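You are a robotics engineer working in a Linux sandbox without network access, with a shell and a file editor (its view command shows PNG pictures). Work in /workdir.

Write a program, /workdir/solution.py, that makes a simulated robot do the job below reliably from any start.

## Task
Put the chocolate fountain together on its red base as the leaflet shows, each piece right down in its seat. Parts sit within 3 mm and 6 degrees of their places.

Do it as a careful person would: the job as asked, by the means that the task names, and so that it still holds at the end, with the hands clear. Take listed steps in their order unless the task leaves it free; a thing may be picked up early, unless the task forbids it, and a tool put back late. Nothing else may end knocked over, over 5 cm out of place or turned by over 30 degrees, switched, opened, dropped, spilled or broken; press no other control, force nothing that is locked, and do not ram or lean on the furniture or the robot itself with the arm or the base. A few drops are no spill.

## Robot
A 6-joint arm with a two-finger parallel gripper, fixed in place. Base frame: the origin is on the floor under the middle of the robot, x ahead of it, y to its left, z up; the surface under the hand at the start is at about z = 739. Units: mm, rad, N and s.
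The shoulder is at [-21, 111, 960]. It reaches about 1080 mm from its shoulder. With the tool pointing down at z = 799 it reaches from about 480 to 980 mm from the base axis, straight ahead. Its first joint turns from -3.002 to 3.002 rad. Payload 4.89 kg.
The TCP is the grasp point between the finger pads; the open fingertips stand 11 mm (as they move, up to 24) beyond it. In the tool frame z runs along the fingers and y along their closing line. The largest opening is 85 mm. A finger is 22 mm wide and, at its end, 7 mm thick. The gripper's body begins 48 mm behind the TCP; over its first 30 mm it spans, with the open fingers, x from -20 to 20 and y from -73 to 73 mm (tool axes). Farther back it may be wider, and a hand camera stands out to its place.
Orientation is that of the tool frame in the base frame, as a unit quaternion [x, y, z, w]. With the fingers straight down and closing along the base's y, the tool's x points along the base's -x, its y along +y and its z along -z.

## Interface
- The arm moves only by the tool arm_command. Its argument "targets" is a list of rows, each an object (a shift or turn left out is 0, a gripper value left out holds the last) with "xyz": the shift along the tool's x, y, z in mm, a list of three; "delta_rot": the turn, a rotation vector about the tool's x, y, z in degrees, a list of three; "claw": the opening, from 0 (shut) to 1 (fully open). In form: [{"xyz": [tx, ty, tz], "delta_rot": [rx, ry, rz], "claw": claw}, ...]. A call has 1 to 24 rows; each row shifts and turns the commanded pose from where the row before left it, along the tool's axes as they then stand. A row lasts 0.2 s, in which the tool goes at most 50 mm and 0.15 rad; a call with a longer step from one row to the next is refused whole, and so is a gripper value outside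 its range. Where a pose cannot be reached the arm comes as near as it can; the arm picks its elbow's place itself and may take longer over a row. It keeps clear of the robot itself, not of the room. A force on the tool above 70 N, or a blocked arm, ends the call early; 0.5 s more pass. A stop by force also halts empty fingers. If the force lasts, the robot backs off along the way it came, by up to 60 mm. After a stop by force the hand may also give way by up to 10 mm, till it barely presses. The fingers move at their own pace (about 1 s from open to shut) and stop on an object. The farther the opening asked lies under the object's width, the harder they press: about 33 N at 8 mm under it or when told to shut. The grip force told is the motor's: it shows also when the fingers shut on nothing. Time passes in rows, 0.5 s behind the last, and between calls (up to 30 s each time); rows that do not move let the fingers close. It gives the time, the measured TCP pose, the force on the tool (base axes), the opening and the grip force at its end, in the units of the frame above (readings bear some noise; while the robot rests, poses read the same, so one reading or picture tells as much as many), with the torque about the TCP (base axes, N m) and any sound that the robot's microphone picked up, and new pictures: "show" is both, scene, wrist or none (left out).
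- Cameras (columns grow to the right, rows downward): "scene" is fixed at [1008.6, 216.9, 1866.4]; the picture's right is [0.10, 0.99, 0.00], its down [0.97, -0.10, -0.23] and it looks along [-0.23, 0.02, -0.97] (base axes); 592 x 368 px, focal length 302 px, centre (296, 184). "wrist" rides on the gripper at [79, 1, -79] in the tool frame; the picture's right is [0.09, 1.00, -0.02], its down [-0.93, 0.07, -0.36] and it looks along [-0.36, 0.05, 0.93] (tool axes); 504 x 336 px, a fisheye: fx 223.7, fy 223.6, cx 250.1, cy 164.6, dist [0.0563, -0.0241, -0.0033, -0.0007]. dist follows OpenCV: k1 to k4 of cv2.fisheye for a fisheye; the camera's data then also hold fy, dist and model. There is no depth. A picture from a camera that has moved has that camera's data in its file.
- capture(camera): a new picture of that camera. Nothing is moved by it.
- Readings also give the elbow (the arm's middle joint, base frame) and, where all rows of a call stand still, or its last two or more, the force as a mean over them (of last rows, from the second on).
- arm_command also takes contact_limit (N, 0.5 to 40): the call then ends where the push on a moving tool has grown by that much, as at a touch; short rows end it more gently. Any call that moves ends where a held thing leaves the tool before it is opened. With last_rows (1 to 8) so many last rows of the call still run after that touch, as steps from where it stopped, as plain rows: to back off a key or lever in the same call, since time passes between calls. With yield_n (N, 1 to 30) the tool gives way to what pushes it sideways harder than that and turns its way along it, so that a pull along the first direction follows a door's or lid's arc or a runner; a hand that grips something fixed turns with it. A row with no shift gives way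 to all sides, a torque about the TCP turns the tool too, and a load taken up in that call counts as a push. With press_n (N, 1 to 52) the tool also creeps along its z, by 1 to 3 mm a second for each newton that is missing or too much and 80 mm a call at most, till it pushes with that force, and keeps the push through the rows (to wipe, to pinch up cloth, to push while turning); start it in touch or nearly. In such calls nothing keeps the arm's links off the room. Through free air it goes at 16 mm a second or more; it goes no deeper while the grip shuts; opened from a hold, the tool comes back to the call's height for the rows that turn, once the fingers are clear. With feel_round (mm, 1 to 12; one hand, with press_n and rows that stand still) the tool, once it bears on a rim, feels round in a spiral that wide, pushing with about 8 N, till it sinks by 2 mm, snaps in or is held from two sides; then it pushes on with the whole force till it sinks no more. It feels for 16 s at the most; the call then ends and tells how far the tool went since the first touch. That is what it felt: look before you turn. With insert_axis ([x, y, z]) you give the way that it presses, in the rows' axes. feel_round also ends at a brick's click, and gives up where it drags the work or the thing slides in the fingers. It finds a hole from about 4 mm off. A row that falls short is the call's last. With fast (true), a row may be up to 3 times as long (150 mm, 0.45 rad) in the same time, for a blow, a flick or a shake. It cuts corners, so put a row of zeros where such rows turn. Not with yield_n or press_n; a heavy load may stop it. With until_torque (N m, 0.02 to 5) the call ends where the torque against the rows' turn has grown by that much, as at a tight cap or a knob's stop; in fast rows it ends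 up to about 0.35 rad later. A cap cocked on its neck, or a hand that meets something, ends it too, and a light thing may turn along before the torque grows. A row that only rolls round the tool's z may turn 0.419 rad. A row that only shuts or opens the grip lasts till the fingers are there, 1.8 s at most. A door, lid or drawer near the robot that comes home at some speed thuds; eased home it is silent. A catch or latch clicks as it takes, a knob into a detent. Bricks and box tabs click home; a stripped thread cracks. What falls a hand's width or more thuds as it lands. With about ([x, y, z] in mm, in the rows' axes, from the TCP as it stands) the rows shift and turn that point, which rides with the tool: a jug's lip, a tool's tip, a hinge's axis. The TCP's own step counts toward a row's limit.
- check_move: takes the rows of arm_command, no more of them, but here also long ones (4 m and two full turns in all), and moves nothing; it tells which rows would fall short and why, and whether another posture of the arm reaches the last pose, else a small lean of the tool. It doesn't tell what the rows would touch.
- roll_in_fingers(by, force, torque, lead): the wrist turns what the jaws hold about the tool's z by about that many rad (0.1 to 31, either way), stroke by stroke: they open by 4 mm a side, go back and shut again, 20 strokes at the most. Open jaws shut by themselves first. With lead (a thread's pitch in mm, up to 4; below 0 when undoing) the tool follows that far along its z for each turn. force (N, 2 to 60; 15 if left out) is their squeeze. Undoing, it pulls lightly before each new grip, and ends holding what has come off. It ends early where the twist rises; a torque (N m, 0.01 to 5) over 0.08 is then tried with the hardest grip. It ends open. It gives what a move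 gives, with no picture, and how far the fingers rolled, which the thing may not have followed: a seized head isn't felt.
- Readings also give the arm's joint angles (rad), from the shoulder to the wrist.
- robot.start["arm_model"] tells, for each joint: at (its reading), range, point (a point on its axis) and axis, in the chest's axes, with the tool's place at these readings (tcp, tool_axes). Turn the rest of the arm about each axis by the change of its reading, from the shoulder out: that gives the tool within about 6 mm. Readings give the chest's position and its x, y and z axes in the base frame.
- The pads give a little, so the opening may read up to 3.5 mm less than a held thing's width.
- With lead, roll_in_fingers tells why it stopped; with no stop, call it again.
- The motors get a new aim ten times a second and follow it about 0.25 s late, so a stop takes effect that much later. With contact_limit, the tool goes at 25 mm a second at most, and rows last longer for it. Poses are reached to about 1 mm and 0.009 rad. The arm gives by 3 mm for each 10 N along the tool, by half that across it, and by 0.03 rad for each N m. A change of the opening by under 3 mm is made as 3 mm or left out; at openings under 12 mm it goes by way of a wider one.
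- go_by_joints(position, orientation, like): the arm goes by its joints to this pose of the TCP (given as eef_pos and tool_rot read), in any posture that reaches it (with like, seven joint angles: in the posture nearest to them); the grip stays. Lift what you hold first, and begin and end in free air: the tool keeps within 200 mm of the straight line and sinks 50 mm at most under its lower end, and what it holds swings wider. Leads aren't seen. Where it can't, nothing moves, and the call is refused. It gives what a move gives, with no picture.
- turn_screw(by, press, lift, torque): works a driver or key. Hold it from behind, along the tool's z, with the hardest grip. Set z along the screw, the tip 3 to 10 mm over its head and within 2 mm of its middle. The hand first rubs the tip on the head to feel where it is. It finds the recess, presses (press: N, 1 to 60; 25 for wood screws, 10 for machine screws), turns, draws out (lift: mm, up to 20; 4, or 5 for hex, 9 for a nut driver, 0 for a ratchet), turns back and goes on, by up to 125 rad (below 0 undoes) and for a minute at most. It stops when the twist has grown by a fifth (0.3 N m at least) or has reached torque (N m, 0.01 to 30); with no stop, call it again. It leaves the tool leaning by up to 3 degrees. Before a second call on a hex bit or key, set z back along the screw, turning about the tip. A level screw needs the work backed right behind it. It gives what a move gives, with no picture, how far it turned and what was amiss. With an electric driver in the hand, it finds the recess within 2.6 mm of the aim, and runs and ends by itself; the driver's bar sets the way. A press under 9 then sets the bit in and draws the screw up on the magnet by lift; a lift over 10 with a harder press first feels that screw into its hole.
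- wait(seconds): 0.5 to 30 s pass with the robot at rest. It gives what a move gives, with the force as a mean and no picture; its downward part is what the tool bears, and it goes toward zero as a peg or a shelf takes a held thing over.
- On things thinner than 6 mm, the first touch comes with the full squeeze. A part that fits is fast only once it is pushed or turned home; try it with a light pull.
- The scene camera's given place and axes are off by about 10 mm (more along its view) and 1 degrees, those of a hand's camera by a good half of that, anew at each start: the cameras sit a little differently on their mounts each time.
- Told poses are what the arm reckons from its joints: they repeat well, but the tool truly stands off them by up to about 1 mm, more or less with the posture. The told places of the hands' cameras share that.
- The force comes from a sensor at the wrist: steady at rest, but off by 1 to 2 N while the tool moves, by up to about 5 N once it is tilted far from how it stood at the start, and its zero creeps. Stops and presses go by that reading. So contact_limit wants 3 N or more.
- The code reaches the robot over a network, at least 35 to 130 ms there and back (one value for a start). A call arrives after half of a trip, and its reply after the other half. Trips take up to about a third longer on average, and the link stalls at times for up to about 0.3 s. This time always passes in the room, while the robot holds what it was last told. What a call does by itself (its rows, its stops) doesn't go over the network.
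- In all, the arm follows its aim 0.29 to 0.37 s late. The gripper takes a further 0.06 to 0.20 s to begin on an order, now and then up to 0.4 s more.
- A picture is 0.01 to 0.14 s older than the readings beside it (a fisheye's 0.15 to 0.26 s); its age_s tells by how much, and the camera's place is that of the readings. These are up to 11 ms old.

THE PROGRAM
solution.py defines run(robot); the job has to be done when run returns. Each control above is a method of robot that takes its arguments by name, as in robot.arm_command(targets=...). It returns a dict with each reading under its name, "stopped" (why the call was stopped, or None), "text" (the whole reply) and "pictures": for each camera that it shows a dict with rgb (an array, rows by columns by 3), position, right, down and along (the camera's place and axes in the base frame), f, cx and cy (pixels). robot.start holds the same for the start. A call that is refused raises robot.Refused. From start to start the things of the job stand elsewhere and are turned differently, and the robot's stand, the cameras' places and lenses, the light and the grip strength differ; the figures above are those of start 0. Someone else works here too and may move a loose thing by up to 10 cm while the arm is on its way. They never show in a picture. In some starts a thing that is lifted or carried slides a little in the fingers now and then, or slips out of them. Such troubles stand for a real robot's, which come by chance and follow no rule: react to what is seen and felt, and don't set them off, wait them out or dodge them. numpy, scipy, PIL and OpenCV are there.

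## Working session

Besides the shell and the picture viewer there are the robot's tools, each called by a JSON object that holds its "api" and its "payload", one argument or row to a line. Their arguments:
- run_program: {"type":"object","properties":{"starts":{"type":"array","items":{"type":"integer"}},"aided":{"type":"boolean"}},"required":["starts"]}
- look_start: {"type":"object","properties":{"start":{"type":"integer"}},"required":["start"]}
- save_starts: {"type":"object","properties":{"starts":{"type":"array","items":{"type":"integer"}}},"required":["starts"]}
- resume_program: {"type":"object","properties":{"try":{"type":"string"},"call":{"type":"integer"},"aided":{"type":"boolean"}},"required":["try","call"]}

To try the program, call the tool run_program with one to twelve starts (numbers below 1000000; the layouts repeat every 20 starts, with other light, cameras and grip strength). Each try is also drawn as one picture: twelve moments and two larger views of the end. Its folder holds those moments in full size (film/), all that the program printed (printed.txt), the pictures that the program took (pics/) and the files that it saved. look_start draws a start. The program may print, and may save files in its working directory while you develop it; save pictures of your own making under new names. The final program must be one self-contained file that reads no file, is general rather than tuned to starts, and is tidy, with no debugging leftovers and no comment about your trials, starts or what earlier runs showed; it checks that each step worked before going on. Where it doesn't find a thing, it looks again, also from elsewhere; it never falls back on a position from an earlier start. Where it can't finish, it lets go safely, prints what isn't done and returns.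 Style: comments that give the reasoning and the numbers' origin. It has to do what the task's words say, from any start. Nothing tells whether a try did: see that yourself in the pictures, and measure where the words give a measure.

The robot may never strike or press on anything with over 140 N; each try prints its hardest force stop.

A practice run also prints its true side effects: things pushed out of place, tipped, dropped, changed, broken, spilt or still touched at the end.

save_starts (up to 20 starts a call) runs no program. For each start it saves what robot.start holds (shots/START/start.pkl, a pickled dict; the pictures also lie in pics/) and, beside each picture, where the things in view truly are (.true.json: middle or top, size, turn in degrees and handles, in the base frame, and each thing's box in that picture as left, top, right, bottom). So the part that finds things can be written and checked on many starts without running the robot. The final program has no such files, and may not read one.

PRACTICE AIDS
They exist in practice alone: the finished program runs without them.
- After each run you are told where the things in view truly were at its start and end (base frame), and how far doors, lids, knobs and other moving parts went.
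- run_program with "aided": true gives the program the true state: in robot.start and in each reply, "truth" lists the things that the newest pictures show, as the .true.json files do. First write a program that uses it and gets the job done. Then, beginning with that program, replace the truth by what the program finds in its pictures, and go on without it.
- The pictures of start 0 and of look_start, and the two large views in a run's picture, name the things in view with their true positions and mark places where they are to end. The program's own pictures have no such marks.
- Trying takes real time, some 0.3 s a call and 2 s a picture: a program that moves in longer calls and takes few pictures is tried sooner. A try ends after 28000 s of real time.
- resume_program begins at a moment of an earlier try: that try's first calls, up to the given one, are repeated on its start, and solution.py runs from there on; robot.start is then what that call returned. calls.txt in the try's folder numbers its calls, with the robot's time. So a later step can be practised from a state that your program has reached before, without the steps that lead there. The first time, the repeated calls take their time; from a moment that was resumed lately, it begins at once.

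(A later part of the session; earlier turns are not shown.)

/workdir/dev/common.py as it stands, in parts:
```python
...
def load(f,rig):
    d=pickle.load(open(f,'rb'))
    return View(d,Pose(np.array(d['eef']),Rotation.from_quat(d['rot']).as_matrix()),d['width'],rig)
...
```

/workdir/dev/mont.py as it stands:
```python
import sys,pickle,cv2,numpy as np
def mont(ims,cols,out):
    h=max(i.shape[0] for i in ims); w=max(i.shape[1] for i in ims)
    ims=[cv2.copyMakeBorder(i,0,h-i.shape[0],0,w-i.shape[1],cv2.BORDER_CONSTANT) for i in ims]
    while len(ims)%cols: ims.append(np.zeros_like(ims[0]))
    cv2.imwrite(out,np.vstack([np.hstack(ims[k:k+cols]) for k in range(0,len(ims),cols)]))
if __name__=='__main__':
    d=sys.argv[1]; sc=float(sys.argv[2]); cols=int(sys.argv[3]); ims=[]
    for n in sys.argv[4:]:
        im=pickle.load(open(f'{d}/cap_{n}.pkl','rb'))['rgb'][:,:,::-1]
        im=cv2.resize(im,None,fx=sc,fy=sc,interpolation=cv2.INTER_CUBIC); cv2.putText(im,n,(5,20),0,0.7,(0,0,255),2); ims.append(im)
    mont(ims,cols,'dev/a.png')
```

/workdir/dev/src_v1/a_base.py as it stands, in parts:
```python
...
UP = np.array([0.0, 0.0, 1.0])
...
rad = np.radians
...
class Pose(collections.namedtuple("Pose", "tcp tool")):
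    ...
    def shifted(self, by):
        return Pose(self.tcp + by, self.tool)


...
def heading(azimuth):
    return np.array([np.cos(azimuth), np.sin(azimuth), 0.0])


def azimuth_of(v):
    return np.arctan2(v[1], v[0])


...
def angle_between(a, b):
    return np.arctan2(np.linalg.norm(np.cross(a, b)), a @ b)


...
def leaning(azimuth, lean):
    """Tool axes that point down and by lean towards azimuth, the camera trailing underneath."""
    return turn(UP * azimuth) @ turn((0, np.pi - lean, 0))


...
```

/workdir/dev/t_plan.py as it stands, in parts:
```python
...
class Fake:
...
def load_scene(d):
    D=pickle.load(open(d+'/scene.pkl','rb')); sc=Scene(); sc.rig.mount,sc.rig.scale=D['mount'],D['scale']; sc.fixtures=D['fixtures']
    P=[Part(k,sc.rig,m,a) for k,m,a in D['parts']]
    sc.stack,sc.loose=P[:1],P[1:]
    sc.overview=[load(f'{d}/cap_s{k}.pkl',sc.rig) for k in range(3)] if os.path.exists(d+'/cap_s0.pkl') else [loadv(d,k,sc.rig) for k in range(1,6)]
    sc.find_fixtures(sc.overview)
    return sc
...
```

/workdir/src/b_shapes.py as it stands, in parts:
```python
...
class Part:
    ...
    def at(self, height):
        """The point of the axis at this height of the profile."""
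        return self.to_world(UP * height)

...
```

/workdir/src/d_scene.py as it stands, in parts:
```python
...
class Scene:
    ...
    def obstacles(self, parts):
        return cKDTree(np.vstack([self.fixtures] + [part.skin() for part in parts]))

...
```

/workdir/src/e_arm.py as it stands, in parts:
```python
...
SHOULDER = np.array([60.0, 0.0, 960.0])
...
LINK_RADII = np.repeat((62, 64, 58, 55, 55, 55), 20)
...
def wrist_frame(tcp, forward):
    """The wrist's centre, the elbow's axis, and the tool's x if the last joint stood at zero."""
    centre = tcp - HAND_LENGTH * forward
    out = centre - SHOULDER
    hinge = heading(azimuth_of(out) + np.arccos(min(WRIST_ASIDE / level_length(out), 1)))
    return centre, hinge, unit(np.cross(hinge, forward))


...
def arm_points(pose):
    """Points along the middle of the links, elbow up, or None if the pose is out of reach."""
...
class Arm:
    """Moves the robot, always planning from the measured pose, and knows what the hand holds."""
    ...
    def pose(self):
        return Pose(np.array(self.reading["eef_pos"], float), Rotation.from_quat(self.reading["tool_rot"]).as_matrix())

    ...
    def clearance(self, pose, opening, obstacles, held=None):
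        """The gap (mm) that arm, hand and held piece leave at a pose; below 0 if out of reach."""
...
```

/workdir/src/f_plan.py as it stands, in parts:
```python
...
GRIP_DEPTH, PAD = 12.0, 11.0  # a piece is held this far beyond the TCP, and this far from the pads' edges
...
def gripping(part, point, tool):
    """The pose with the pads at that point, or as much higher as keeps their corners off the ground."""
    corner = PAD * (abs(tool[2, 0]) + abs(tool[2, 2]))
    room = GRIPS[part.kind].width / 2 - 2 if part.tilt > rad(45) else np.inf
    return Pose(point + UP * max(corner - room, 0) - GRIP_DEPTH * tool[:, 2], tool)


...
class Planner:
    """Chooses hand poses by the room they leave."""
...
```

```bash
cd /workdir && cat src/g_job.py; cat dev/debug.py; cat dev/build.sh; cat dev/sum.sh
```

```text
# --------------------------------------------------------------------------------- the job

HIGH = TABLE_Z + 350  # the fingertips are then 60 mm over the leaflet, the tallest thing about
ATTEMPTS = 14  # how often the work is taken up again after a trouble

# Sideways corrections for a piece that stops short.  A spigot finds its socket from 1.5 mm off
# (0.7 mm of play and a chamfer), so these two rings cover errors of up to 4 mm.
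NUDGES = [np.zeros(3)] + [r * heading(a) for r, count in ((1.5, 6), (3.0, 9))
                          for a in np.linspace(0, 2 * np.pi, count, endpoint=False)]


def is_seated(part, stack):
    """Whether the part sits on the stack within the task's 3 mm and 6 degrees."""
    return np.linalg.norm(part.middle - seat_on(stack).middle) < 3 and part.tilt < rad(6)


def track(part, view):
    """Refines a resting part's pose with one more picture; False if that shows it gone."""
    if not is_there(part, [view]):
        return False
    part.views = nearest(part.views + [view], part.middle, 7) or [view]
    _, now = best_pose([part], part.views, 4, 4)
    part.middle, part.axes = now.middle, now.axes
    return True


class Job:
    def __init__(self, robot):
        self.robot, self.scene = robot, Scene()
        self.arm = Arm(robot, self.scene)
        self.plan = Planner(self.arm, self.scene)
        self.sweeps = 0
        self.calibrated = False
        self.close_ups = []  # pictures that contradicted the scene, kept for the next search
        self.taken_from = None  # the pose in which the held piece was gripped

    # ---- looking round

    def look_from_above(self, azimuth, radius):
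        # The camera is tilted 25 degrees towards the fingers; leaning back makes up for half of that.
        self.arm.travel(raised(Pose(heading(azimuth) * radius, leaning(azimuth, rad(-14))), HIGH))
        if self.arm.opening < 50:
            self.arm.set_opening(85)
        return self.arm.look()

    def sweep(self, towards):
        """Five pictures along the mat, from other places each time."""
        radius, shift = ((730, 0), (770, 7), (670, -7))[self.sweeps % 3]
        self.sweeps += 1
        side = 1 if azimuth_of(self.arm.pose.tcp) > azimuth_of(towards) else -1
        self.scene.overview = [self.look_from_above(azimuth_of(towards) + rad(side * a + shift), radius)
                               for a in (28, 14, 0, -14, -28)]
        return list(self.scene.overview)

    def circle(self, height):
        """Pictures from all round the base, with the hand turned every way."""
        views, foot = [], self.scene.foot
        for turned, lean, back, aside in ((70, 35, 90, 30), (100, 0, -20, 40), (0, 0, 20, -70),
                                          (0, 40, 100, 0), (-50, 35, 80, 0), (-100, 0, -20, -40)):
            azimuth = azimuth_of(foot) + rad(turned)
            pose = raised(Pose(foot + turn(UP * azimuth) @ (-back, aside, height), leaning(azimuth, rad(lean))), 0)
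            if self.arm.clearance(pose, self.arm.opening, self.scene.obstacles(self.scene.parts)) > 40:
                self.arm.travel(pose)
                views.append(self.arm.look())
        return views

    def get_bearings(self):
        """Finds the base, the fixtures and the pieces, and calibrates the hand's camera on them."""
        arm, scene = self.arm, self.scene
        arm.travel(raised(arm.pose, HIGH))
        for hint in base_hints(self.robot.capture(camera="scene")["pictures"]["scene"]):
            scene.find_base(self.sweep(hint), hint)
            if scene.stack:
                break
        else:
            self.look_from_above(-np.copysign(rad(40), arm.pose.tcp[1]), 500)  # the arm may have hidden it
            raise Trouble("the red base is not to be seen")
        scene.find_fixtures(scene.overview)
        # Turning the hand tells the camera's mounting error from the base's own position.
        # 250 mm up, the hand is well over the standing auger.
        views = scene.overview + self.circle(250)
        fit(scene.stack, views, (12, 12, 10, 8, 6, 4, 3, 2, 2, 1.5, 1.5), slack=20, sway=0.01, calibrate=True)
        scene.stack[0].views = list(views)
        scene.find_fixtures(scene.overview)
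        scene.search(views)
        fit(scene.parts, views, (2, 1.5, 1.5), calibrate=True)
        self.calibrated = True
        log("rig", scene.rig.mount * [1e3, 1e3, 1e3, 1, 1, 1], f"{scene.rig.scale:.4f}")  #DBG
        for p in scene.parts: log(" ", p, support(p, views))  #DBG
        pickle.dump(dict(mount=scene.rig.mount, scale=scene.rig.scale, fixtures=scene.fixtures, parts=[(p.kind, p.middle, p.axes) for p in scene.parts]), open("scene.pkl", "wb")); pickle.dump(self.robot.start, open("start.pkl", "wb"))  #DBG
        if scene.missing():
            self.take_stock()

    def take_stock(self):
        """Looks over the whole table again, and from more places if a piece is missing."""
        scene = self.scene
        views, self.close_ups = self.close_ups + self.sweep(scene.foot), []
        scene.update(views)
        if scene.missing():
            scene.search(views + self.circle(320) + self.sweep(scene.foot))  # the fountain is up to 270 mm tall
        for p in scene.loose: log("  stock", p)  #DBG

    # ---- handling

    def watch_held(self):
        """Takes a picture and finds in it how the held piece now lies in the fingers."""
        view = self.arm.look()
        pose, held = view.pose, self.arm.held
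        # One picture tells depth and tilt poorly, so the piece is first taken not to have moved.
        part = held.carried_to(pose)
        fit([part], [view], slack=0.2, sway=0.003)
        score = support(part, [view])
        if score < 0.7:
            # Between flat pads it can only slide along them and turn about their normal.
            pivot = UP * GRIP_DEPTH
            guesses = [held.posed(pivot + (x, 0, z) + t @ (held.middle - pivot), t @ held.axes).carried_to(pose)
                       for t in (turn((0, a, 0)) for a in rad(range(-21, 22, 7)))
                       for x in (-7, 0, 7) for z in (-6, 0, 6, 12)]
            slid = best_pose([best_pose(guesses, [view], 3, 3, keep=5)[1]], [view], 3, 3)
            if slid[0] > max(score + 0.1, STILL_THERE):
                score, part = slid
        log("  held", score, "d", part.in_hand(pose).at(0) - held.at(0), "rot", np.degrees(np.cross(held.axis, part.in_hand(pose).axis)), part, "w", self.arm.opening, "F", self.arm.reading.get("mean force"))  #DBG
        if score < 0.25:
            raise Trouble(f"the {held.kind} has turned in the fingers")
        self.arm.held = part.in_hand(pose)
        return view

    def pick_up(self, part, grip):
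        arm, scene = self.arm, self.scene
        held, way = part.in_hand(grip), self.plan.way_up(part)
        self.plan.used.append(grip)
        log("pick", part, grip, "gap", arm.clearance(grip, open_width(part), scene.obstacles([p for p in scene.parts if p is not part])))  #DBG
        arm.set_opening(open_width(part))
        arm.travel(grip.shifted(UP * hover_height(scene.stack) if scene.is_threaded(part) else way[2]))
        for shift in (way[1], way[0], None):
            view = arm.look()
            # From afar a column looks much the same either way up.
            if not track(part, view) or best_pose([part.flipped()], part.views, 3, 3)[0] > support(part, part.views):
                scene.loose.remove(part)
                self.close_ups = [view]
                raise Trouble(f"the {part.kind} does not lie as it was seen before")
            log("  seen", part, support(part, [view]))  #DBG
            if shift is not None:
                tool = swing(grip.tool @ held.axis, part.axis) @ grip.tool
                goal = Pose(part.middle - tool @ held.middle + shift, tool)
                if not arm.creep(goal) and np.linalg.norm(arm.pose.tcp - goal.tcp) > 3:
                    raise Trouble(f"the hand touched something on its way to the {part.kind}")
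        scene.loose.remove(part)
        arm.held, self.taken_from = part.in_hand(arm.pose), arm.pose
        arm.set_opening(0)
        self.watch_held()
        if not scene.is_threaded(part):
            if not all(arm.creep(self.taken_from.shifted(shift), force=15) for shift in way[1:]):
                raise Trouble(f"the {part.kind} is caught on something")
            self.watch_held()

    def let_go(self):
        """Opens the fingers and backs out; gives the piece as two pictures then show it, or None."""
        arm = self.arm
        part, arm.held = arm.held.carried_to(arm.pose), None
        arm.set_opening(open_width(part))
        views = [arm.look()]
        self.back_out()
        views.append(arm.look())
        score, found = best_pose([part], views, 4, 4)
        log("  released", part, "->", score, found)  #DBG
        found.views = views
        return found if score > STILL_THERE else None

    def back_out(self):
        """Draws the open fingers 45 mm away, along themselves or upwards, whichever has more room."""
        arm, obstacles = self.arm, self.scene.obstacles(self.scene.parts)
        arm.creep(max((arm.pose.shifted(45 * way) for way in (-arm.pose.tool[:, 2], UP)),
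                      key=lambda pose: min(arm.clearance(pose, arm.opening, obstacles), 10)))

    def lower(self, foot, top):
        """Lowers the held piece until its foot bears on the seat, over which the auger stands by top."""
        arm, kind = self.arm, self.arm.held.kind
        weight = arm.push
        fit_length = 15 if kind == "auger" else 9  # of the motor's shaft, or of a spigot

        def over(point, height):
            return carrying(arm.held, point + UP * height, arm.pose.tool)

        def left():
            return arm.held.carried_to(arm.pose).at(0)[2] - foot[2]

        # Each stage mends the aim while it goes down, as that is when the arm is most exact.
        stages = ([top + 20, top + 5] if top > 30 else []) + [fit_length + 22, fit_length + 5, -5]
        for height in [h for h in stages if h < left()]:
            # A column may fit the auger snugly, and then takes a firm push all the way.  A socket
            # is first felt for lightly: pressed on a rim, a piece would turn in the fingers.
            light = 25 if height > 0 else max(arm.push - weight, 0) + 6
            tries = [(nudge, light) for nudge in NUDGES[:7]] + [(nudge, light + 20) for nudge in NUDGES]
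            for count, (nudge, force) in enumerate(tries):
                if count:
                    arm.follow([arm.pose.shifted(UP * 3)])
                    arm.creep(over(foot + nudge, left() + 1), force=25)
                arrived = arm.creep(over(foot + nudge, height), 4.0 if height > 0 else 1.2, force + weight - arm.push)
                log(" stage", height, "nudge", nudge, force, "arrived", arrived, "off", arm.held.carried_to(arm.pose).at(0) - foot, "push", arm.push - weight)  #DBG
                if not arrived and 1.5 < left() < fit_length - 2.5:  # it has entered, but sits tight
                    arm.creep(arm.pose.shifted(UP * -(left() + 12)), 1.2, force + 20)
                    log(" firm", left())  #DBG
                self.watch_held()
                if height < 0 and abs(left()) < 2.5:
                    return
                if arrived and height > 0:
                    foot = foot + nudge
                    break
            else:
                break
        raise Trouble(f"the {kind} does not go into its seat")

    def put_on(self):
        arm, scene, stack = self.arm, self.scene, self.scene.stack
        if not scene.is_threaded(arm.held.carried_to(arm.pose)):
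            pose = self.plan.seating(arm.held, stack, scene.loose)
            if pose:
                arm.travel(pose.shifted(UP * hover_height(stack)))
                if not track(stack[STEPS[len(stack)][1]], self.watch_held()):
                    raise Trouble("the fountain is no longer where it was")
            if not pose or not self.plan.seating(arm.held, stack, scene.loose):
                raise Trouble(f"the {arm.held.kind} cannot be seated as it is held")
        self.lower(seat_on(stack).at(0), headroom(stack))
        kind, part = arm.held.kind, self.let_go()
        if part: log("SEATED?", part.kind, part.at(0) - seat_on(stack).at(0), part.middle - seat_on(stack).middle, np.degrees(part.tilt), "t", arm.reading["time"])  #DBG
        if not part or not is_seated(part, stack):
            scene.loose.append(part or seat_on(stack))
            raise Trouble(f"the {kind} is not right down in its seat")
        stack.append(part)

    def put_down(self, later_stack):
        """Sets the held piece down in a better place, or else back where it came from."""
        arm = self.arm
        pose = self.plan.resting(arm.held, self.scene.loose, later_stack) or self.taken_from
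        log("put down", pose, arm.held.carried_to(pose))  #DBG
        arm.travel(pose.shifted(UP * LIFT))
        self.watch_held()
        if arm.creep(pose.shifted(UP * 15)):
            arm.creep(pose.shifted(UP * -10), step=1.2)
        expected = arm.held.carried_to(arm.pose)
        self.scene.loose.append(self.let_go() or expected)

    def next_step(self):
        """Seats the next piece, or moves one that is out of the hand's way to where it is not."""
        scene, plan = self.scene, self.plan
        kind = STEPS[len(scene.stack)][0]
        for part in plan.choices(scene.stack, scene.loose)[:1]:
            view = self.look_from_above(azimuth_of(part.middle), np.clip(level_length(part.middle), 600, 770))
            if not all(is_there(p, [view]) for p in scene.loose if level_length(p.middle - view.eye) < 450):
                self.take_stock()
        if not plan.choices(scene.stack, scene.loose):
            raise Trouble(f"the {kind} is not to be seen")
        fetch = plan.next_piece(scene.stack, scene.loose)
        # Once the auger stands it bars the way to the far side, so that is cleared beforehand.
        shift = plan.shifting() if kind == "auger" or not fetch else None
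        if shift:
            part, grip, later_stack = shift
            self.pick_up(part, grip)
            self.put_down(later_stack)
        elif fetch:
            self.pick_up(*fetch)
            self.put_on()
        else:
            raise Trouble(f"the hand cannot get at the {kind}")

    def withdraw(self):
        """Gets the hand empty and clear after a trouble."""
        arm, scene = self.arm, self.scene
        part = arm.held and arm.held.carried_to(arm.pose)
        if not part:
            if arm.opening > 5:
                arm.set_opening(max(arm.opening, 50))
            self.back_out()
        elif len(scene.stack) > 2 and scene.is_threaded(part):
            scene.loose.append(self.let_go() or part)  # lifted, it might pull the auger out
        else:
            arm.creep(arm.pose.shifted(UP * 30), force=15)
            self.put_down(scene.stack)

    def work(self):
        """Does what is left of the job, from whatever state an earlier attempt has left."""
        if self.calibrated:
            self.withdraw()
            self.take_stock()
        else:
            self.get_bearings()
        for _ in range(2 * len(STEPS)):  # a bound on moving pieces about
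            self.next_step()
            if len(self.scene.stack) == len(STEPS):
                self.take_stock()
            if len(self.scene.stack) == len(STEPS):
                return
        raise Trouble("moving the pieces about does not help")

    def give_up(self):
        """Leaves nothing in the hand and the hand clear."""
        arm = self.arm
        try:
            self.withdraw()
        except Trouble:
            held, arm.held = arm.held, None
            if held:
                arm.creep(arm.pose.shifted(UP * (TABLE_Z - arm.pose.tcp[2])))
                arm.set_opening(open_width(held))
            arm.creep(arm.pose.shifted(UP * LIFT))


def run(robot):
    job = Job(robot)
    for _ in range(ATTEMPTS):
        try:
            job.work()
            print("The fountain is put together; each piece was felt and seen to sit in its seat.")
            return
        except (Trouble, robot.Refused) as trouble:
            print(f"Trouble: {trouble}.")
            log("TROUBLE", trouble)  #DBG
            TROUBLES.append(str(trouble))  #DBG
            if TROUBLES.count(str(trouble)) > 2: break  #DBG
    job.give_up()
    print("Not put on:", ", ".join(kind for kind, _, _ in STEPS[max(len(job.scene.stack), 1):]))
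import pickle, time, atexit
np.set_printoptions(suppress=True, linewidth=200, precision=1)
DUMP = []; TROUBLES = []
QUIET = False
def fmt(x):
    if isinstance(x, Part): return f"<{x.kind} foot {x.at(0).round(1)} tilt {np.degrees(x.tilt):.1f}@{np.degrees(azimuth_of(x.axis)):.0f}>"
    if isinstance(x, Pose): return f"<tcp {x.tcp.round(1)} lean {np.degrees(angle_between(x.tool[:,2],-UP)):.0f} az {np.degrees(azimuth_of(x.tool[:,1]))-90:.0f}>"
    if isinstance(x, (float, np.floating)): return f"{x:.2f}"
    if isinstance(x, np.ndarray): return np.array2string(x, precision=2, suppress_small=True)
    return str(x)
def log(*a):
    if not QUIET: print(f"[{len(DUMP)}]", *map(fmt, a), flush=True, file=open("log.txt", "a"))
def dump(view):
    DUMP.append(1)
    pickle.dump(dict(data=view.data, tcp=view.pose.tcp, tool=view.pose.tool, opening=view.opening, mount=view.rig.mount, scale=view.rig.scale,
                     parts=[(p.kind, p.middle, p.axes) for p in view.parts]), open(f"v{len(DUMP):03d}.pkl", "wb"))
#!/bin/bash
# build.sh dev | final
cd /workdir
if [ "$1" = final ]; then cat src/*.py | grep -v '#DBG$' > solution.py; else cat src/*.py dev/debug.py > solution.py; fi
python3 -m py_compile solution.py && wc -l solution.py
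#!/bin/bash
# short digest of runs
for d in "$@"; do echo "== $d"; python3 - $d <<'P'
import sys,re
L=open(sys.argv[1]+'/log.txt').read().splitlines(); out=[]; cur=''
num=lambda s:[float(x) for x in re.findall(r'-?\d+\.?\d*',s)]
for l in L:
    n=l[1:l.index(']')]; t=l[l.index(']')+1:].strip()
    if t.startswith('pick'): cur=f"[{n}] {t[6:9]} gap{num(t)[-1]:.0f} lean{num(t)[-3]:.0f}"; push=0
    elif t.startswith('stage'):
        v=num(t)
        if v[-1]>4 and 'True' in t and not push: cur+=f' drag{v[-1]:.0f}'; push=1
        if 'False' in t: cur+=f' ({v[-4]:.1f},{v[-3]:.1f})@{v[-2]:.1f}'
    elif t.startswith('firm'): cur+=' '+t
    elif t.startswith('held'):
        v=num(t)
        if v[0]<0.5 or max(map(abs,v[1:4]))>1.8 or max(map(abs,v[4:7]))>2.5: cur+=f' [{n} held {v[0]} d{v[1]:.1f},{v[2]:.1f},{v[3]:.1f} r{v[5]:.0f}]'
    elif t.startswith('SEATED'): v=num(t); print(cur,f'=> {v[3]:.1f},{v[4]:.1f},{v[5]:.1f} tilt {v[6]:.1f}'); cur=''
    elif t.startswith('TROUBLE') or t.startswith('put down'): print(cur,f'[{n}]',t[:90]); cur=''
    elif t.startswith('track') and num(t)[-2]<0.35: print(f'[{n}]',t[:90])
print(cur)
P
done
```

```bash
cd /workdir; cat dev/common.py dev/t_plan.py dev/ov.py; ls runs | tail -12; ls runs/016_start17 | head -20
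```

```text
import sys,pickle,glob,json,time,os; sys.path.insert(0,'dev')
os.environ['OMP_NUM_THREADS']='1'; os.environ['OPENBLAS_NUM_THREADS']='1'
for f in sorted(glob.glob('src/[a-y]*.py')): exec(compile(open(f).read(),f,'exec'))
from mont import mont
np.set_printoptions(suppress=True,linewidth=200,precision=2)
short={'fountain motor base':'base','fountain basin':'basin','fountain auger':'auger','column piece':'column piece','large fountain tier':'large tier','medium fountain tier':'medium tier','small fountain tier':'small tier','fountain crown':'crown'}
def load(f,rig):
    d=pickle.load(open(f,'rb'))
    return View(d,Pose(np.array(d['eef']),Rotation.from_quat(d['rot']).as_matrix()),d['width'],rig)
def overlay(v,parts,size=500,crop=True):
    pxs=[v.outline(p)[1] for p in parts]; px=np.vstack(pxs)
    if crop and len(px): lo=np.maximum(px.min(0)-12,0).astype(int); hi=(px.max(0)+12).astype(int)
    else: lo=np.array([0,0]); hi=np.array(v.rgb.shape[1::-1])
    S=size/(hi-lo).max()
    im=cv2.resize(v.data['rgb'][lo[1]:hi[1],lo[0]:hi[0],::-1],None,fx=S,fy=S,interpolation=cv2.INTER_CUBIC)
    for q in px: cv2.circle(im,tuple(np.round((q-lo+0.5)*S-0.5).astype(int)),1 if S>1.8 else 0,(0,255,0),-1)
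    return im
exec(open('dev/debug.py').read())
np.set_printoptions(suppress=True,linewidth=200,precision=2)
def loadv(run,n,rig=None):
    d=pickle.load(open(f'{run}/v{n:03d}.pkl','rb'))
    if rig is None: rig=Rig(); rig.mount,rig.scale=d['mount'],d['scale']
    return View(d['data'],Pose(d['tcp'],d['tool']),d['opening'],rig,[Part(k,rig,m,a) for k,m,a in d['parts']])
exec(open('dev/common.py').read())
class Fake:
    def __init__(s,st): s.start=st
def setpose(arm,p,op): arm.reading=dict(eef_pos=p.tcp,tool_rot=Rotation.from_matrix(p.tool).as_quat(),grip_width=op)
def load_scene(d):
    D=pickle.load(open(d+'/scene.pkl','rb')); sc=Scene(); sc.rig.mount,sc.rig.scale=D['mount'],D['scale']; sc.fixtures=D['fixtures']
    P=[Part(k,sc.rig,m,a) for k,m,a in D['parts']]
    sc.stack,sc.loose=P[:1],P[1:]
    sc.overview=[load(f'{d}/cap_s{k}.pkl',sc.rig) for k in range(3)] if os.path.exists(d+'/cap_s0.pkl') else [loadv(d,k,sc.rig) for k in range(1,6)]
    sc.find_fixtures(sc.overview)
    return sc
for d in sys.argv[1:]:
    sc=load_scene(d); arm=Arm(Fake(pickle.load(open(d+'/start.pkl','rb'))),sc); pl=Planner(arm,sc); out=[]; t0=time.time()
    while len(sc.stack)<10:
        kind=STEPS[len(sc.stack)][0]
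        f=pl.next_piece(sc.stack,sc.loose); sh=pl.shifting() if kind=='auger' or not f else None
        if sh:
            p,g,ls=sh; sc.loose.remove(p); q=pl.resting(p.in_hand(g),sc.loose,ls); c=arm.clearance(g,open_width(p),sc.obstacles(sc.parts)); sc.loose.append(p.in_hand(g).carried_to(q)); out.append(f"SHIFT {fmt(p)} {fmt(g)} c{c:.0f} {fmt(sc.loose[-1])}"); continue
        if not f: out.append(kind+' NONE'); break
        part,g=f; sc.loose.remove(part)
        ob=sc.obstacles(sc.parts); held=part.in_hand(g); s=pl.seating(held,sc.stack,sc.loose)
        rel=lambda g:(np.degrees(azimuth_of(g.tool[:,1])-azimuth_of(g.tcp))-90+180)%360-180
        txt=f"{kind[:3]} r{level_length(part.middle):.0f} {np.degrees(np.arccos(-held.axis[2])):.0f} c{arm.clearance(g,open_width(part),ob):.0f}>{arm.clearance(s,open_width(part),ob):.0f}"
        try:
            az=azimuth_of(part.middle); top=raised(Pose(heading(az)*np.clip(level_length(part.middle),600,770),leaning(az,rad(-14))),HIGH)
            arm.held=None; sc.loose.append(part); arm.route(top); setpose(arm,top,56); r=arm.route(g.shifted(pl.way_up(part)[2])); sc.loose.remove(part)
            setpose(arm,g.shifted(pl.way_up(part)[2]),36); arm.held=held; h=s.shifted(UP*hover_height(sc.stack)); r=arm.route(h); txt+=f"n{len(r)}"
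        except Trouble as e:
            txt+=' NOROUTE'
            if part in sc.loose: sc.loose.remove(part)
        setpose(arm,s.shifted(-45*s.tool[:,2]),56)
        out.append(txt)
        sc.stack.append(seat_on(sc.stack))
    print(d[-2:],round(time.time()-t0),' | '.join(out))
# ov.py RUN kind size cols n n n ... : overlay of the stored part of that kind (last one), or 'all' / 'none'
exec(open('dev/common.py').read())
run,kind,size,cols=sys.argv[1:5]; ims=[]
for n in map(int,sys.argv[5:]):
    v=loadv(run,n)
    if kind=='none': im=cv2.resize(v.data['rgb'][:,:,::-1],None,fx=int(size)/504,fy=int(size)/504,interpolation=cv2.INTER_CUBIC)
    else: im=overlay(v,v.parts if kind=='all' else [p for p in v.parts if p.kind.startswith(kind)][-1:],int(size),kind!='all')
    cv2.putText(im,str(n),(5,20),0,0.7,(0,0,255),2); ims.append(im)
mont(ims,int(cols),'dev/a.png')
013_start13
014_start10
014_start11
014_start12
014_start13
015_start11
016_start11
016_start12
016_start14
016_start17
016_start24
016_start28
calls.txt
film
film.png
log.txt
pics
printed.txt
scene.pkl
solution.py
start.pkl
v001.pkl
v002.pkl
v003.pkl
v004.pkl
v005.pkl
v006.pkl
v007.pkl
v008.pkl
v009.pkl
v010.pkl
v011.pkl
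```

```bash
cd /workdir && grep -v cand runs/016_start17/log.txt | cut -c1-200 | head -30; grep -n "there?\|TROUBLE" runs/016_start17/log.txt runs/016_start14/log.txt | cut -c1-220
```

```text
[11] rig [-9.15  1.74  7.35 -6.84 -3.06  2.02] 1.0439
[11]   <base foot [815.2 236.1 756.9] tilt 0.2@-33> 0.87
[11]   <auger foot [650.7 218.3 756.3] tilt 0.0@-36> 0.83
[11]   <column piece foot [813.   86.9 756.6] tilt 1.0@139> 0.83
[11]   <column piece foot [903.7 -48.6 756.1] tilt 0.8@-122> 0.81
[11]   <column piece foot [763.3 569.7 756.8] tilt 3.1@93> 0.79
[11]   <crown foot [ 962.7 -199.4  744.6] tilt 2.9@-78> 0.74
[11]   <basin foot [745.  -72.1 756.4] tilt 0.8@115> 0.70
[11]   <large tier foot [629.5 552.8 756.6] tilt 0.1@93> 0.68
[11]   <medium tier foot [863.9 662.  750.8] tilt 7.8@41> 0.63
[11]   <small tier foot [656.7  74.1 755.3] tilt 4.6@-106> 0.61
[12] pick <basin foot [745.  -72.1 756.4] tilt 0.8@115> <tcp [740.  -69.9 790.2] lean 26 az -20> gap 35.58
[13]   seen <basin foot [744.5 -71.7 757.3] tilt 0.3@126> 0.70
[14]   seen <basin foot [744.3 -71.7 757.3] tilt 0.2@144> 0.75
[15]   seen <basin foot [744.1 -71.7 757.4] tilt 0.1@121> 0.83
[16]   held 0.79 d [ 0.19 -0.13 -0.1 ] rot [-0.04  0.05  0.02] <basin foot [743.7 -71.6 757.4] tilt 0.1@-8> w 39.90 F [-0.15, 0.5, -1.09]
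[17]   held 0.78 d [ 0.12  0.02 -0.41] rot [-0.03 -0.    0.01] <basin foot [743.6 -72.5 827.8] tilt 0.1@-27> w 39.90 F [0.52, 0.09, -4.32]
[18]   held 0.73 d [ 0.18 -0.2  -0.  ] rot [ 0.01  0.08 -0.  ] <basin foot [816.4 235.6 916. ] tilt 0.1@47> w 39.90 F [0.48, -0.11, -4.09]
[18]  stage 31 nudge [0. 0. 0.] 25 arrived True off [ 0.5  -1.34 30.11] push 0.40
[19]   held 0.75 d [-0.09  0.45 -0.11] rot [-0.02 -0.    0.01] <basin foot [815.7 234.9 846. ] tilt 0.1@33> w 39.90 F [0.61, 0.26, -3.6]
[19]  stage 14 nudge [0. 0. 0.] 25 arrived True off [ 0.16  0.04 14.63] push 0.90
[20]   held 0.76 d [-0.12 -0.12 -0.02] rot [ 0.03  0.04 -0.01] <basin foot [815.7 235.9 830.5] tilt 0.1@41> w 39.90 F [0.53, 0.28, -3.49]
[20]   stopped: row 17: the force on the tool changed b <tcp [810.8 234.8 850. ] lean 26 az 16> short [ 0.46 -0.39 -5.72] F [0.5, 0.4, -1.8]
[20]  stage -5 nudge [0. 0. 0.] 6.80 arrived False off [-0.25  0.45  0.75] push 2.40
[21]   held 0.77 d [ 0.13 -0.18  0.15] rot [ 0.02  0.44 -0.01] <basin foot [815.2 236.3 816.3] tilt 0.1@39> w 39.90 F [0.69, 0.38, -1.66]
[23]   released <basin foot [815.2 236.3 816.3] tilt 0.1@39> -> 0.80 <basin foot [815.2 236.3 816.4] tilt 0.0@-16>
[23] SEATED? basin [-0.23  0.3   0.64] [-0.22  0.3   0.64] 0.04 t 115.30
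[24] pick <auger foot [650.7 218.3 756.3] tilt 0.0@-36> <tcp [642.8 217.1 885.1] lean 42 az 9> gap 60
[25]   seen <auger foot [650.3 218.5 756.3] tilt 0.1@-14> 0.79
[26]   seen <auger foot [650.2 218.5 756.5] tilt 0.2@10> 0.76
runs/016_start17/log.txt:102:[58]    there? <column piece foot [814.7 237.1 834. ] tilt 0.7@6> 0.24 1 [ 0.5   2.6  -0.21]
runs/016_start17/log.txt:103:[58] TROUBLE the fountain is no longer where it was
runs/016_start17/log.txt:108:[66]    there? <column piece foot [814.7 237.1 834. ] tilt 0.7@6> 0.45 5 [ 1.28 -1.91 -0.45]
runs/016_start17/log.txt:115:[67]    there? <medium tier foot [863.9 662.  750.8] tilt 7.8@41> 0.42 1 [ 2.    0.83 -2.06]
runs/016_start17/log.txt:156:[95]    there? <medium tier foot [863.9 662.  750.8] tilt 7.8@41> 0.45 1 [ 1.83 -0.45 -1.39]
runs/016_start17/log.txt:157:[95] TROUBLE the hand cannot get at the medium tier
runs/016_start17/log.txt:162:[101]    there? <medium tier foot [863.9 662.  750.8] tilt 7.8@41> 0.50 1 [ 3.14  0.24 -3.12]
runs/016_start17/log.txt:163:[101] TROUBLE the hand cannot get at the medium tier
runs/016_start17/log.txt:164:[106]    there? <medium tier foot [863.9 662.  750.8] tilt 7.8@41> 0.48 1 [ 0.57  4.72 -2.51]
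runs/016_start17/log.txt:169:[107] TROUBLE the hand cannot get at the medium tier
runs/016_start14/log.txt:39:[12]    there? <crown foot [ 735.3 -432.5  744. ] tilt 4.8@-65> 0.50 1 [ 1.37 -1.22 -2.91]
runs/016_start14/log.txt:40:[12]    there? <small tier foot [ 515.5 -172.6  754.8] tilt 0.3@-15> 0.49 1 [ 1.76 -0.15 -2.29]
runs/016_start14/log.txt:57:[24]    there? <small tier foot [ 515.5 -172.6  754.8] tilt 0.3@-15> 0.50 1 [-0.76 -1.55 -4.03]
runs/016_start14/log.txt:65:[30]    there? <base foot [649.9 -34.  755.1] tilt 0.1@-76> 0.33 1 [ 2.32 -1.19  0.02]
runs/016_start14/log.txt:66:[30] TROUBLE the fountain is no longer where it was
runs/016_start14/log.txt:95:[51]    there? <small tier foot [ 515.5 -172.6  754.8] tilt 0.3@-15> 0.45 1 [-0.9  -1.13 -2.64]
runs/016_start14/log.txt:103:[57]    there? <basin foot [649.9 -33.8 812.3] tilt 0.2@6> 0.44 1 [-0.14 -0.31  0.3 ]
runs/016_start14/log.txt:124:[71]    there? <column piece foot [649.9 -33.3 828.7] tilt 0.9@-8> 0.40 1 [ 3.46 -1.82 -9.76]
runs/016_start14/log.txt:158:[93]    there? <small tier foot [ 515.5 -172.6  754.8] tilt 0.3@-15> 0.45 1 [ 0.78 -0.91 -0.88]
runs/016_start14/log.txt:166:[99]    there? <column piece foot [649.8 -33.5 879.8] tilt 1.7@-30> 0.48 1 [ 2.79 -0.01 -1.9 ]
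```

```bash
cd /workdir && python3 dev/ov.py runs/016_start17 all 700 2 1 2 && python3 - <<'E'
import json,glob,numpy as np
for s in range(20,30):
    pass
import os
print(sorted(os.listdir('shots')))
for s in sorted(map(int,os.listdir('shots'))):
    f=glob.glob(f'shots/{s}/**/*scene*.true.json',recursive=True)
    if not f: continue
    T=json.load(open(f[0]))
    T=T if isinstance(T,list) else T.get('things',T)
    out=[]
    for t in T:
        n=t['name']
        if 'fountain' in n or 'column' in n:
            p=t.get('middle') or t.get('top')
            r=np.hypot(p[0],p[1])
            if r>1000: out.append(f"{n[:12]} {r:.0f} ({p[0]:.0f},{p[1]:.0f})")
    print(s,out)
E
```

```text
Traceback (most recent call last):
  File "/workdir/dev/ov.py", line 7, in <module>
    else: im=overlay(v,v.parts if kind=='all' else [p for p in v.parts if p.kind.startswith(kind)][-1:],int(size),kind!='all')
             ~~~~~~~^^^^^^^^^^^^^^^^^^^^^^^^^^^^^^^^^^^^^^^^^^^^^^^^^^^^^^^^^^^^^^^^^^^^^^^^^^^^^^^^^^^^^^^^^^^^^^^^^^^^^^^^^^
  File "<string>", line 11, in overlay
ValueError: need at least one array to concatenate
```

View /workdir/dev/a.png

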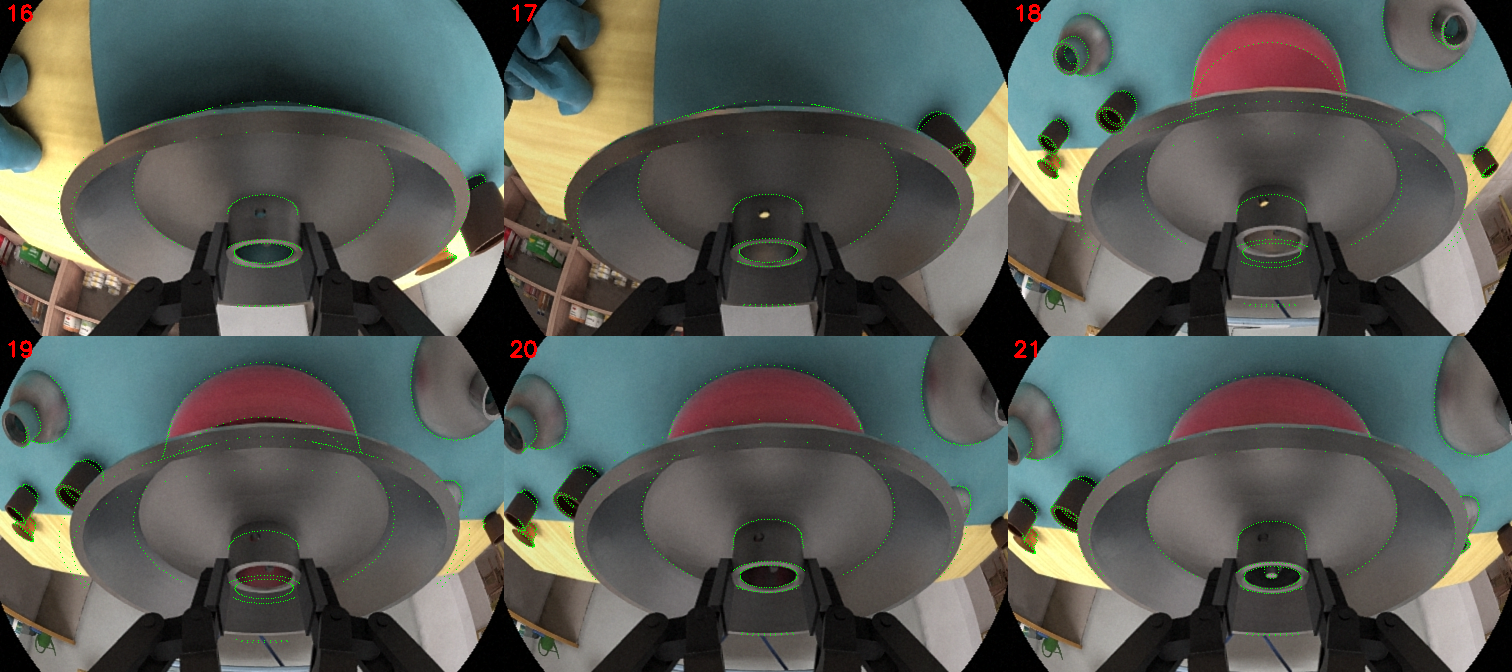

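```bash
cd /workdir && python3 dev/ov.py runs/016_start17 none 700 2 67 95 ; python3 - <<'E'
import json,glob,numpy as np
import os
print(sorted(map(int,os.listdir('shots'))))
for s in sorted(map(int,os.listdir('shots'))):
    f=glob.glob(f'shots/{s}/**/*scene*.true.json',recursive=True)
    if not f: continue
    T=json.load(open(f[0]))
    T=T if isinstance(T,list) else T.get('things',T)
    out=[]
    for t in T:
        n=t['name']
        if 'fountain' in n or 'column' in n:
            p=t.get('middle') or t.get('top')
            r=np.hypot(p[0],p[1])
            if r>990: out.append(f"{n[:14]} {r:.0f} ({p[0]:.0f},{p[1]:.0f})")
    print(s,out)
E
```

```text
[0, 1, 2, 3, 4, 5, 6, 7, 8, 9, 10, 11, 12, 13, 14, 15, 16, 17, 18, 19]Traceback (most recent call last):
  File "<stdin>", line 14, in <module>
TypeError: 'NoneType' object is not subscriptable
```

View /workdir/dev/a.png

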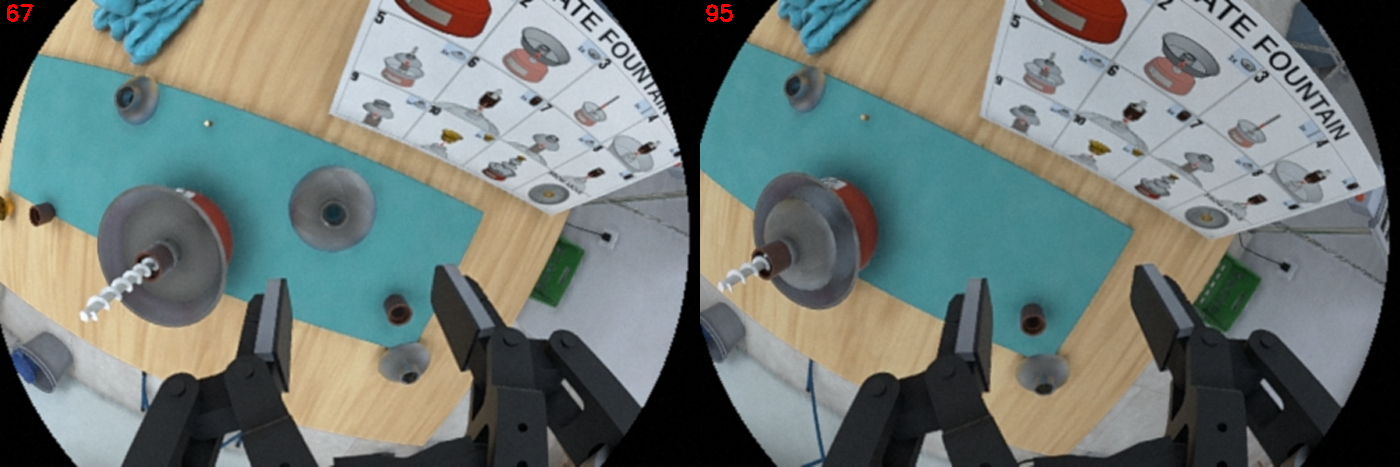

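```bash
cd /workdir && python3 - <<'E'
import json,glob,numpy as np
import os
for s in sorted(map(int,os.listdir('shots'))):
    f=glob.glob(f'shots/{s}/**/*scene*.true.json',recursive=True)
    T=json.load(open(f[0]))
    T=T if isinstance(T,list) else T.get('things',T)
    if s==0: print(T[:2]); print([t['name'] for t in T])
    out=[]
    for t in T:
        n=t['name']
        if 'fountain' in n or 'column' in n:
            p=[v for k,v in t.items() if ('middle' in k or 'top' in k or 'cent' in k)]
            if not p: continue
            p=p[0]
            r=np.hypot(p[0],p[1])
            if r>990: out.append(f"{n[:14]} {r:.0f} ({p[0]:.0f},{p[1]:.0f})")
    print(s,out)
E
ls runs; ls runs/*/scene.pkl
```

```text
[{'name': 'fountain motor base', 'centre': [770.0, 209.0, 790.0], 'size': [150.0, 150.0, 80.0], 'yaw': -177.0, 'tilt': 0, 'foot_top_z': [750.0, 831.0], 'box': [275, 170, 315, 210]}, {'name': 'fountain basin', 'centre': [682.0, -114.0, 769.0], 'size': [178.0, 178.0, 37.0], 'yaw': 31.0, 'tilt': 0, 'foot_top_z': [750.0, 788.0], 'box': [182, 152, 230, 199]}]
['fountain motor base', 'fountain basin', 'fountain auger', 'column piece', 'large fountain tier', 'column piece', 'medium fountain tier', 'column piece', 'small fountain tier', 'fountain crown', 'chocolate fountain leaflet']
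0 ['medium fountai 991 (917,377)']
1 ['column piece 993 (870,479)']
2 ['column piece 1056 (960,440)']
3 []
4 []
5 []
6 []
7 []
8 ['column piece 1018 (898,480)']
9 []
10 []
11 ['column piece 1066 (1020,311)', 'fountain crown 1006 (922,-402)']
12 ['column piece 1035 (633,819)']
13 []
14 []
15 []
16 []
17 ['medium fountai 1091 (866,663)']
18 []
19 []
003_start1
004_start1
005_start13
006_start13
007_start13
008_start13
009_start20
009_start21
009_start22
009_start23
009_start24
009_start25
009_start26
009_start27
009_start28
009_start29
010_start13
011_start13
012_start13
013_start13
014_start10
014_start11
014_start12
014_start13
015_start11
016_start11
016_start12
016_start14
016_start17
016_start24
016_start28
runs/009_start20/scene.pkl
runs/009_start21/scene.pkl
runs/009_start22/scene.pkl
runs/009_start23/scene.pkl
runs/009_start24/scene.pkl
runs/009_start25/scene.pkl
runs/009_start26/scene.pkl
runs/009_start27/scene.pkl
runs/009_start28/scene.pkl
runs/009_start29/scene.pkl
runs/010_start13/scene.pkl
runs/011_start13/scene.pkl
runs/014_start10/scene.pkl
runs/014_start11/scene.pkl
runs/014_start12/scene.pkl
runs/014_start13/scene.pkl
runs/016_start11/scene.pkl
runs/016_start12/scene.pkl
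runs/016_start14/scene.pkl
runs/016_start17/scene.pkl
runs/016_start24/scene.pkl
runs/016_start28/scene.pkl
```

```bash
cd /workdir && cat > dev/t_far.py <<'E'
import sys; sys.argv=['']
exec(open('dev/t_plan.py').read())
d='runs/016_start17'; sc=load_scene(d); arm=Arm(Fake(pickle.load(open(d+'/start.pkl','rb'))),sc); pl=Planner(arm,sc)
part=[p for p in sc.loose if p.kind=='medium tier'][0]
fx=cKDTree(sc.fixtures); allo=sc.obstacles([p for p in sc.parts if p is not part])
print(part.at(0), np.degrees(azimuth_of(part.middle)))
def span(pose):
    c,h,b=wrist_frame(pose.tcp,pose.tool[:,2]); return np.linalg.norm(c+100*b-134*h-SHOULDER)
for back,up in ((0,0),(6,0),(10,-1)):
  print('back',back)
  for lean in (42,47,52,57,62,67,72):
    row=[]
    for az in range(10,71,10):
        tool=leaning(rad(az),rad(lean)); l=angle_between(-tool[:,2],part.axis)
        g=gripping(part,part.at(22)+part.axis*PAD*(np.cos(l)+np.sin(l)),tool).shifted(up*UP-back*heading(rad(az)))
        L=arm_points(g)
        row.append(f"{span(g):.0f}/{'--' if L is None else f'{np.min(fx.query(L)[0]-LINK_RADII):.0f}'}/{arm.clearance(g,58,fx):.0f}/{arm.clearance(g,58,allo):.0f}".ljust(16))
    print(lean,*row)
E
python3 dev/t_far.py; python3 - <<'E'
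import pickle
s=pickle.load(open('/workdir/runs/016_start17/start.pkl','rb'))
print(s['arm_model'])
E
```

```text
[863.92 662.01 750.82] 37.47086371267006
back 0
42 816/--/-1/-1     804/-14/-14/-14  796/-10/-10/-10  793/-9/-9/-9     795/-13/-13/-13  801/-23/-23/-23  811/--/-1/-1    
47 810/--/-1/-1     797/-12/-12/-12  788/-8/-8/-8     785/-7/-7/-7     786/-11/-11/-11  793/-21/-21/-21  804/-32/-32/-32 
52 807/--/-1/-1     793/-13/-13/-13  783/-10/-10/-10  779/-9/-9/-9     781/-14/-14/-14  788/-24/-24/-24  799/-34/-34/-34 
57 806/--/-1/-1     791/-13/-1/-1    781/-13/-1/-1    776/-14/-1/-1    778/-20/-1/-1    786/-29/-1/-1    798/-33/-1/-1   
62 808/--/-1/-1     792/-19/-1/-1    781/-16/-1/-1    777/-20/-1/-1    779/-25/-1/-1    787/-31/-1/-1    800/-26/-1/-1   
67 813/--/-1/-1     796/-27/-1/-1    784/-14/-1/-1    780/-20/-1/-1    782/-24/-1/-1    791/-23/-1/-1    805/--/-1/-1    
72 821/--/-1/-1     802/-37/-1/-1    790/-7/-1/-1     785/-11/-1/-1    789/-14/-1/-1    799/-10/-1/-1    814/--/-1/-1    
back 6
42 811/--/-1/-1     799/-10/-10/-10  790/-3/-3/-3     787/-1/-1/-1     789/-5/-5/-5     795/-16/-16/-16  806/--/-1/-1    
47 805/--/-1/-1     791/-8/-8/-8     783/-1/-1/-1     779/1/1/0        780/-4/-4/-4     787/-14/-14/-14  799/-30/-30/-30 
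52 802/-29/-29/-29  787/-9/-9/-9     777/-4/-4/-4     773/-3/-3/-3     775/-7/-7/-7     782/-18/-18/-18  794/-33/-33/-33 
57 801/-36/-1/-1    785/-12/-1/-1    775/-9/-1/-1     770/-9/-1/-1     772/-15/-1/-1    780/-25/-1/-1    793/-36/-1/-1   
62 803/-46/-1/-1    786/-17/-1/-1    775/-15/-1/-1    771/-17/-1/-1    773/-23/-1/-1    781/-32/-1/-1    795/-32/-1/-1   
67 808/--/-1/-1     790/-26/-1/-1    778/-16/-1/-1    774/-21/-1/-1    776/-27/-1/-1    786/-28/-1/-1    800/-21/-1/-1   
72 816/--/-1/-1     797/-36/-1/-1    784/-8/-1/-1     780/-15/-1/-1    783/-19/-1/-1    793/-16/-1/-1    809/--/-1/-1    
back 10
42 808/--/-1/-1     795/-6/-6/-6     786/2/2/0        783/4/4/0        785/-0/-0/-0     791/-11/-11/-11  803/-28/-28/-28 
47 802/-22/-22/-22  788/-5/-5/-5     779/3/3/0        775/5/5/0        777/1/1/0        784/-10/-10/-10  796/-27/-27/-27 
52 799/-28/-28/-28  783/-7/-7/-7     773/-0/-0/-0     769/1/1/0        771/-4/-4/-4     779/-15/-15/-15  791/-30/-30/-30 
57 798/-35/-1/-1    782/-11/-1/-1    771/-7/-1/-1     767/-6/-1/-1     769/-12/-1/-1    777/-23/-1/-1    790/-36/-1/-1   
62 800/-45/-1/-1    783/-17/-1/-1    771/-13/-1/-1    767/-15/-1/-1    769/-21/-1/-1    778/-31/-1/-1    792/-35/-1/-1   
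67 806/--/-1/-1     787/-25/-1/-1    775/-16/-1/-1    770/-21/-1/-1    773/-27/-1/-1    782/-31/-1/-1    797/-24/-1/-1   
72 813/--/-1/-1     794/-35/-1/-1    781/-10/-1/-1    776/-18/-1/-1    779/-21/-1/-1    790/-19/-1/-1    806/--/-1/-1    
{'at': [-0.69674, -0.0267, 0.0, 1.77151, 1.74533, 1.57115, -0.69743], 'range': [[-2.96706, 2.96706], [-1.65806, 1.95477], [0.0, 0.0], [0.03491, 2.86234], [-1.15192, 4.76475], [-2.96706, 2.96706], [-3.05433, 3.05433]], 'point': [[60.0, 0.0, 0.0], [148.6, 105.8, 0.0], [148.6, 105.8, 0.0], [55.8, 12.7, 424.8], [351.9, -235.1, 357.0], [433.4, -137.7, 357.0], [510.1, -202.0, 257.0]], 'axis': [[0.0, 0.0, 1.0], [0.6418, 0.7669, 0.0], [0.0, 0.0, 0.0], [0.6418, 0.7669, 0.0], [-0.6418, -0.7669, 0.0], [-0.7669, 0.6418, -0.0005], [0.0002, -0.0006, -1.0]], 'slides': [False, False, False, False, False, False, False], 'tcp': [510.1, -202.0, 115.0], 'tool_axes': [[-1.0, -0.0007, -0.0002], [-0.0007, 1.0, -0.0006], [0.0002, -0.0006, -1.0]]}
```

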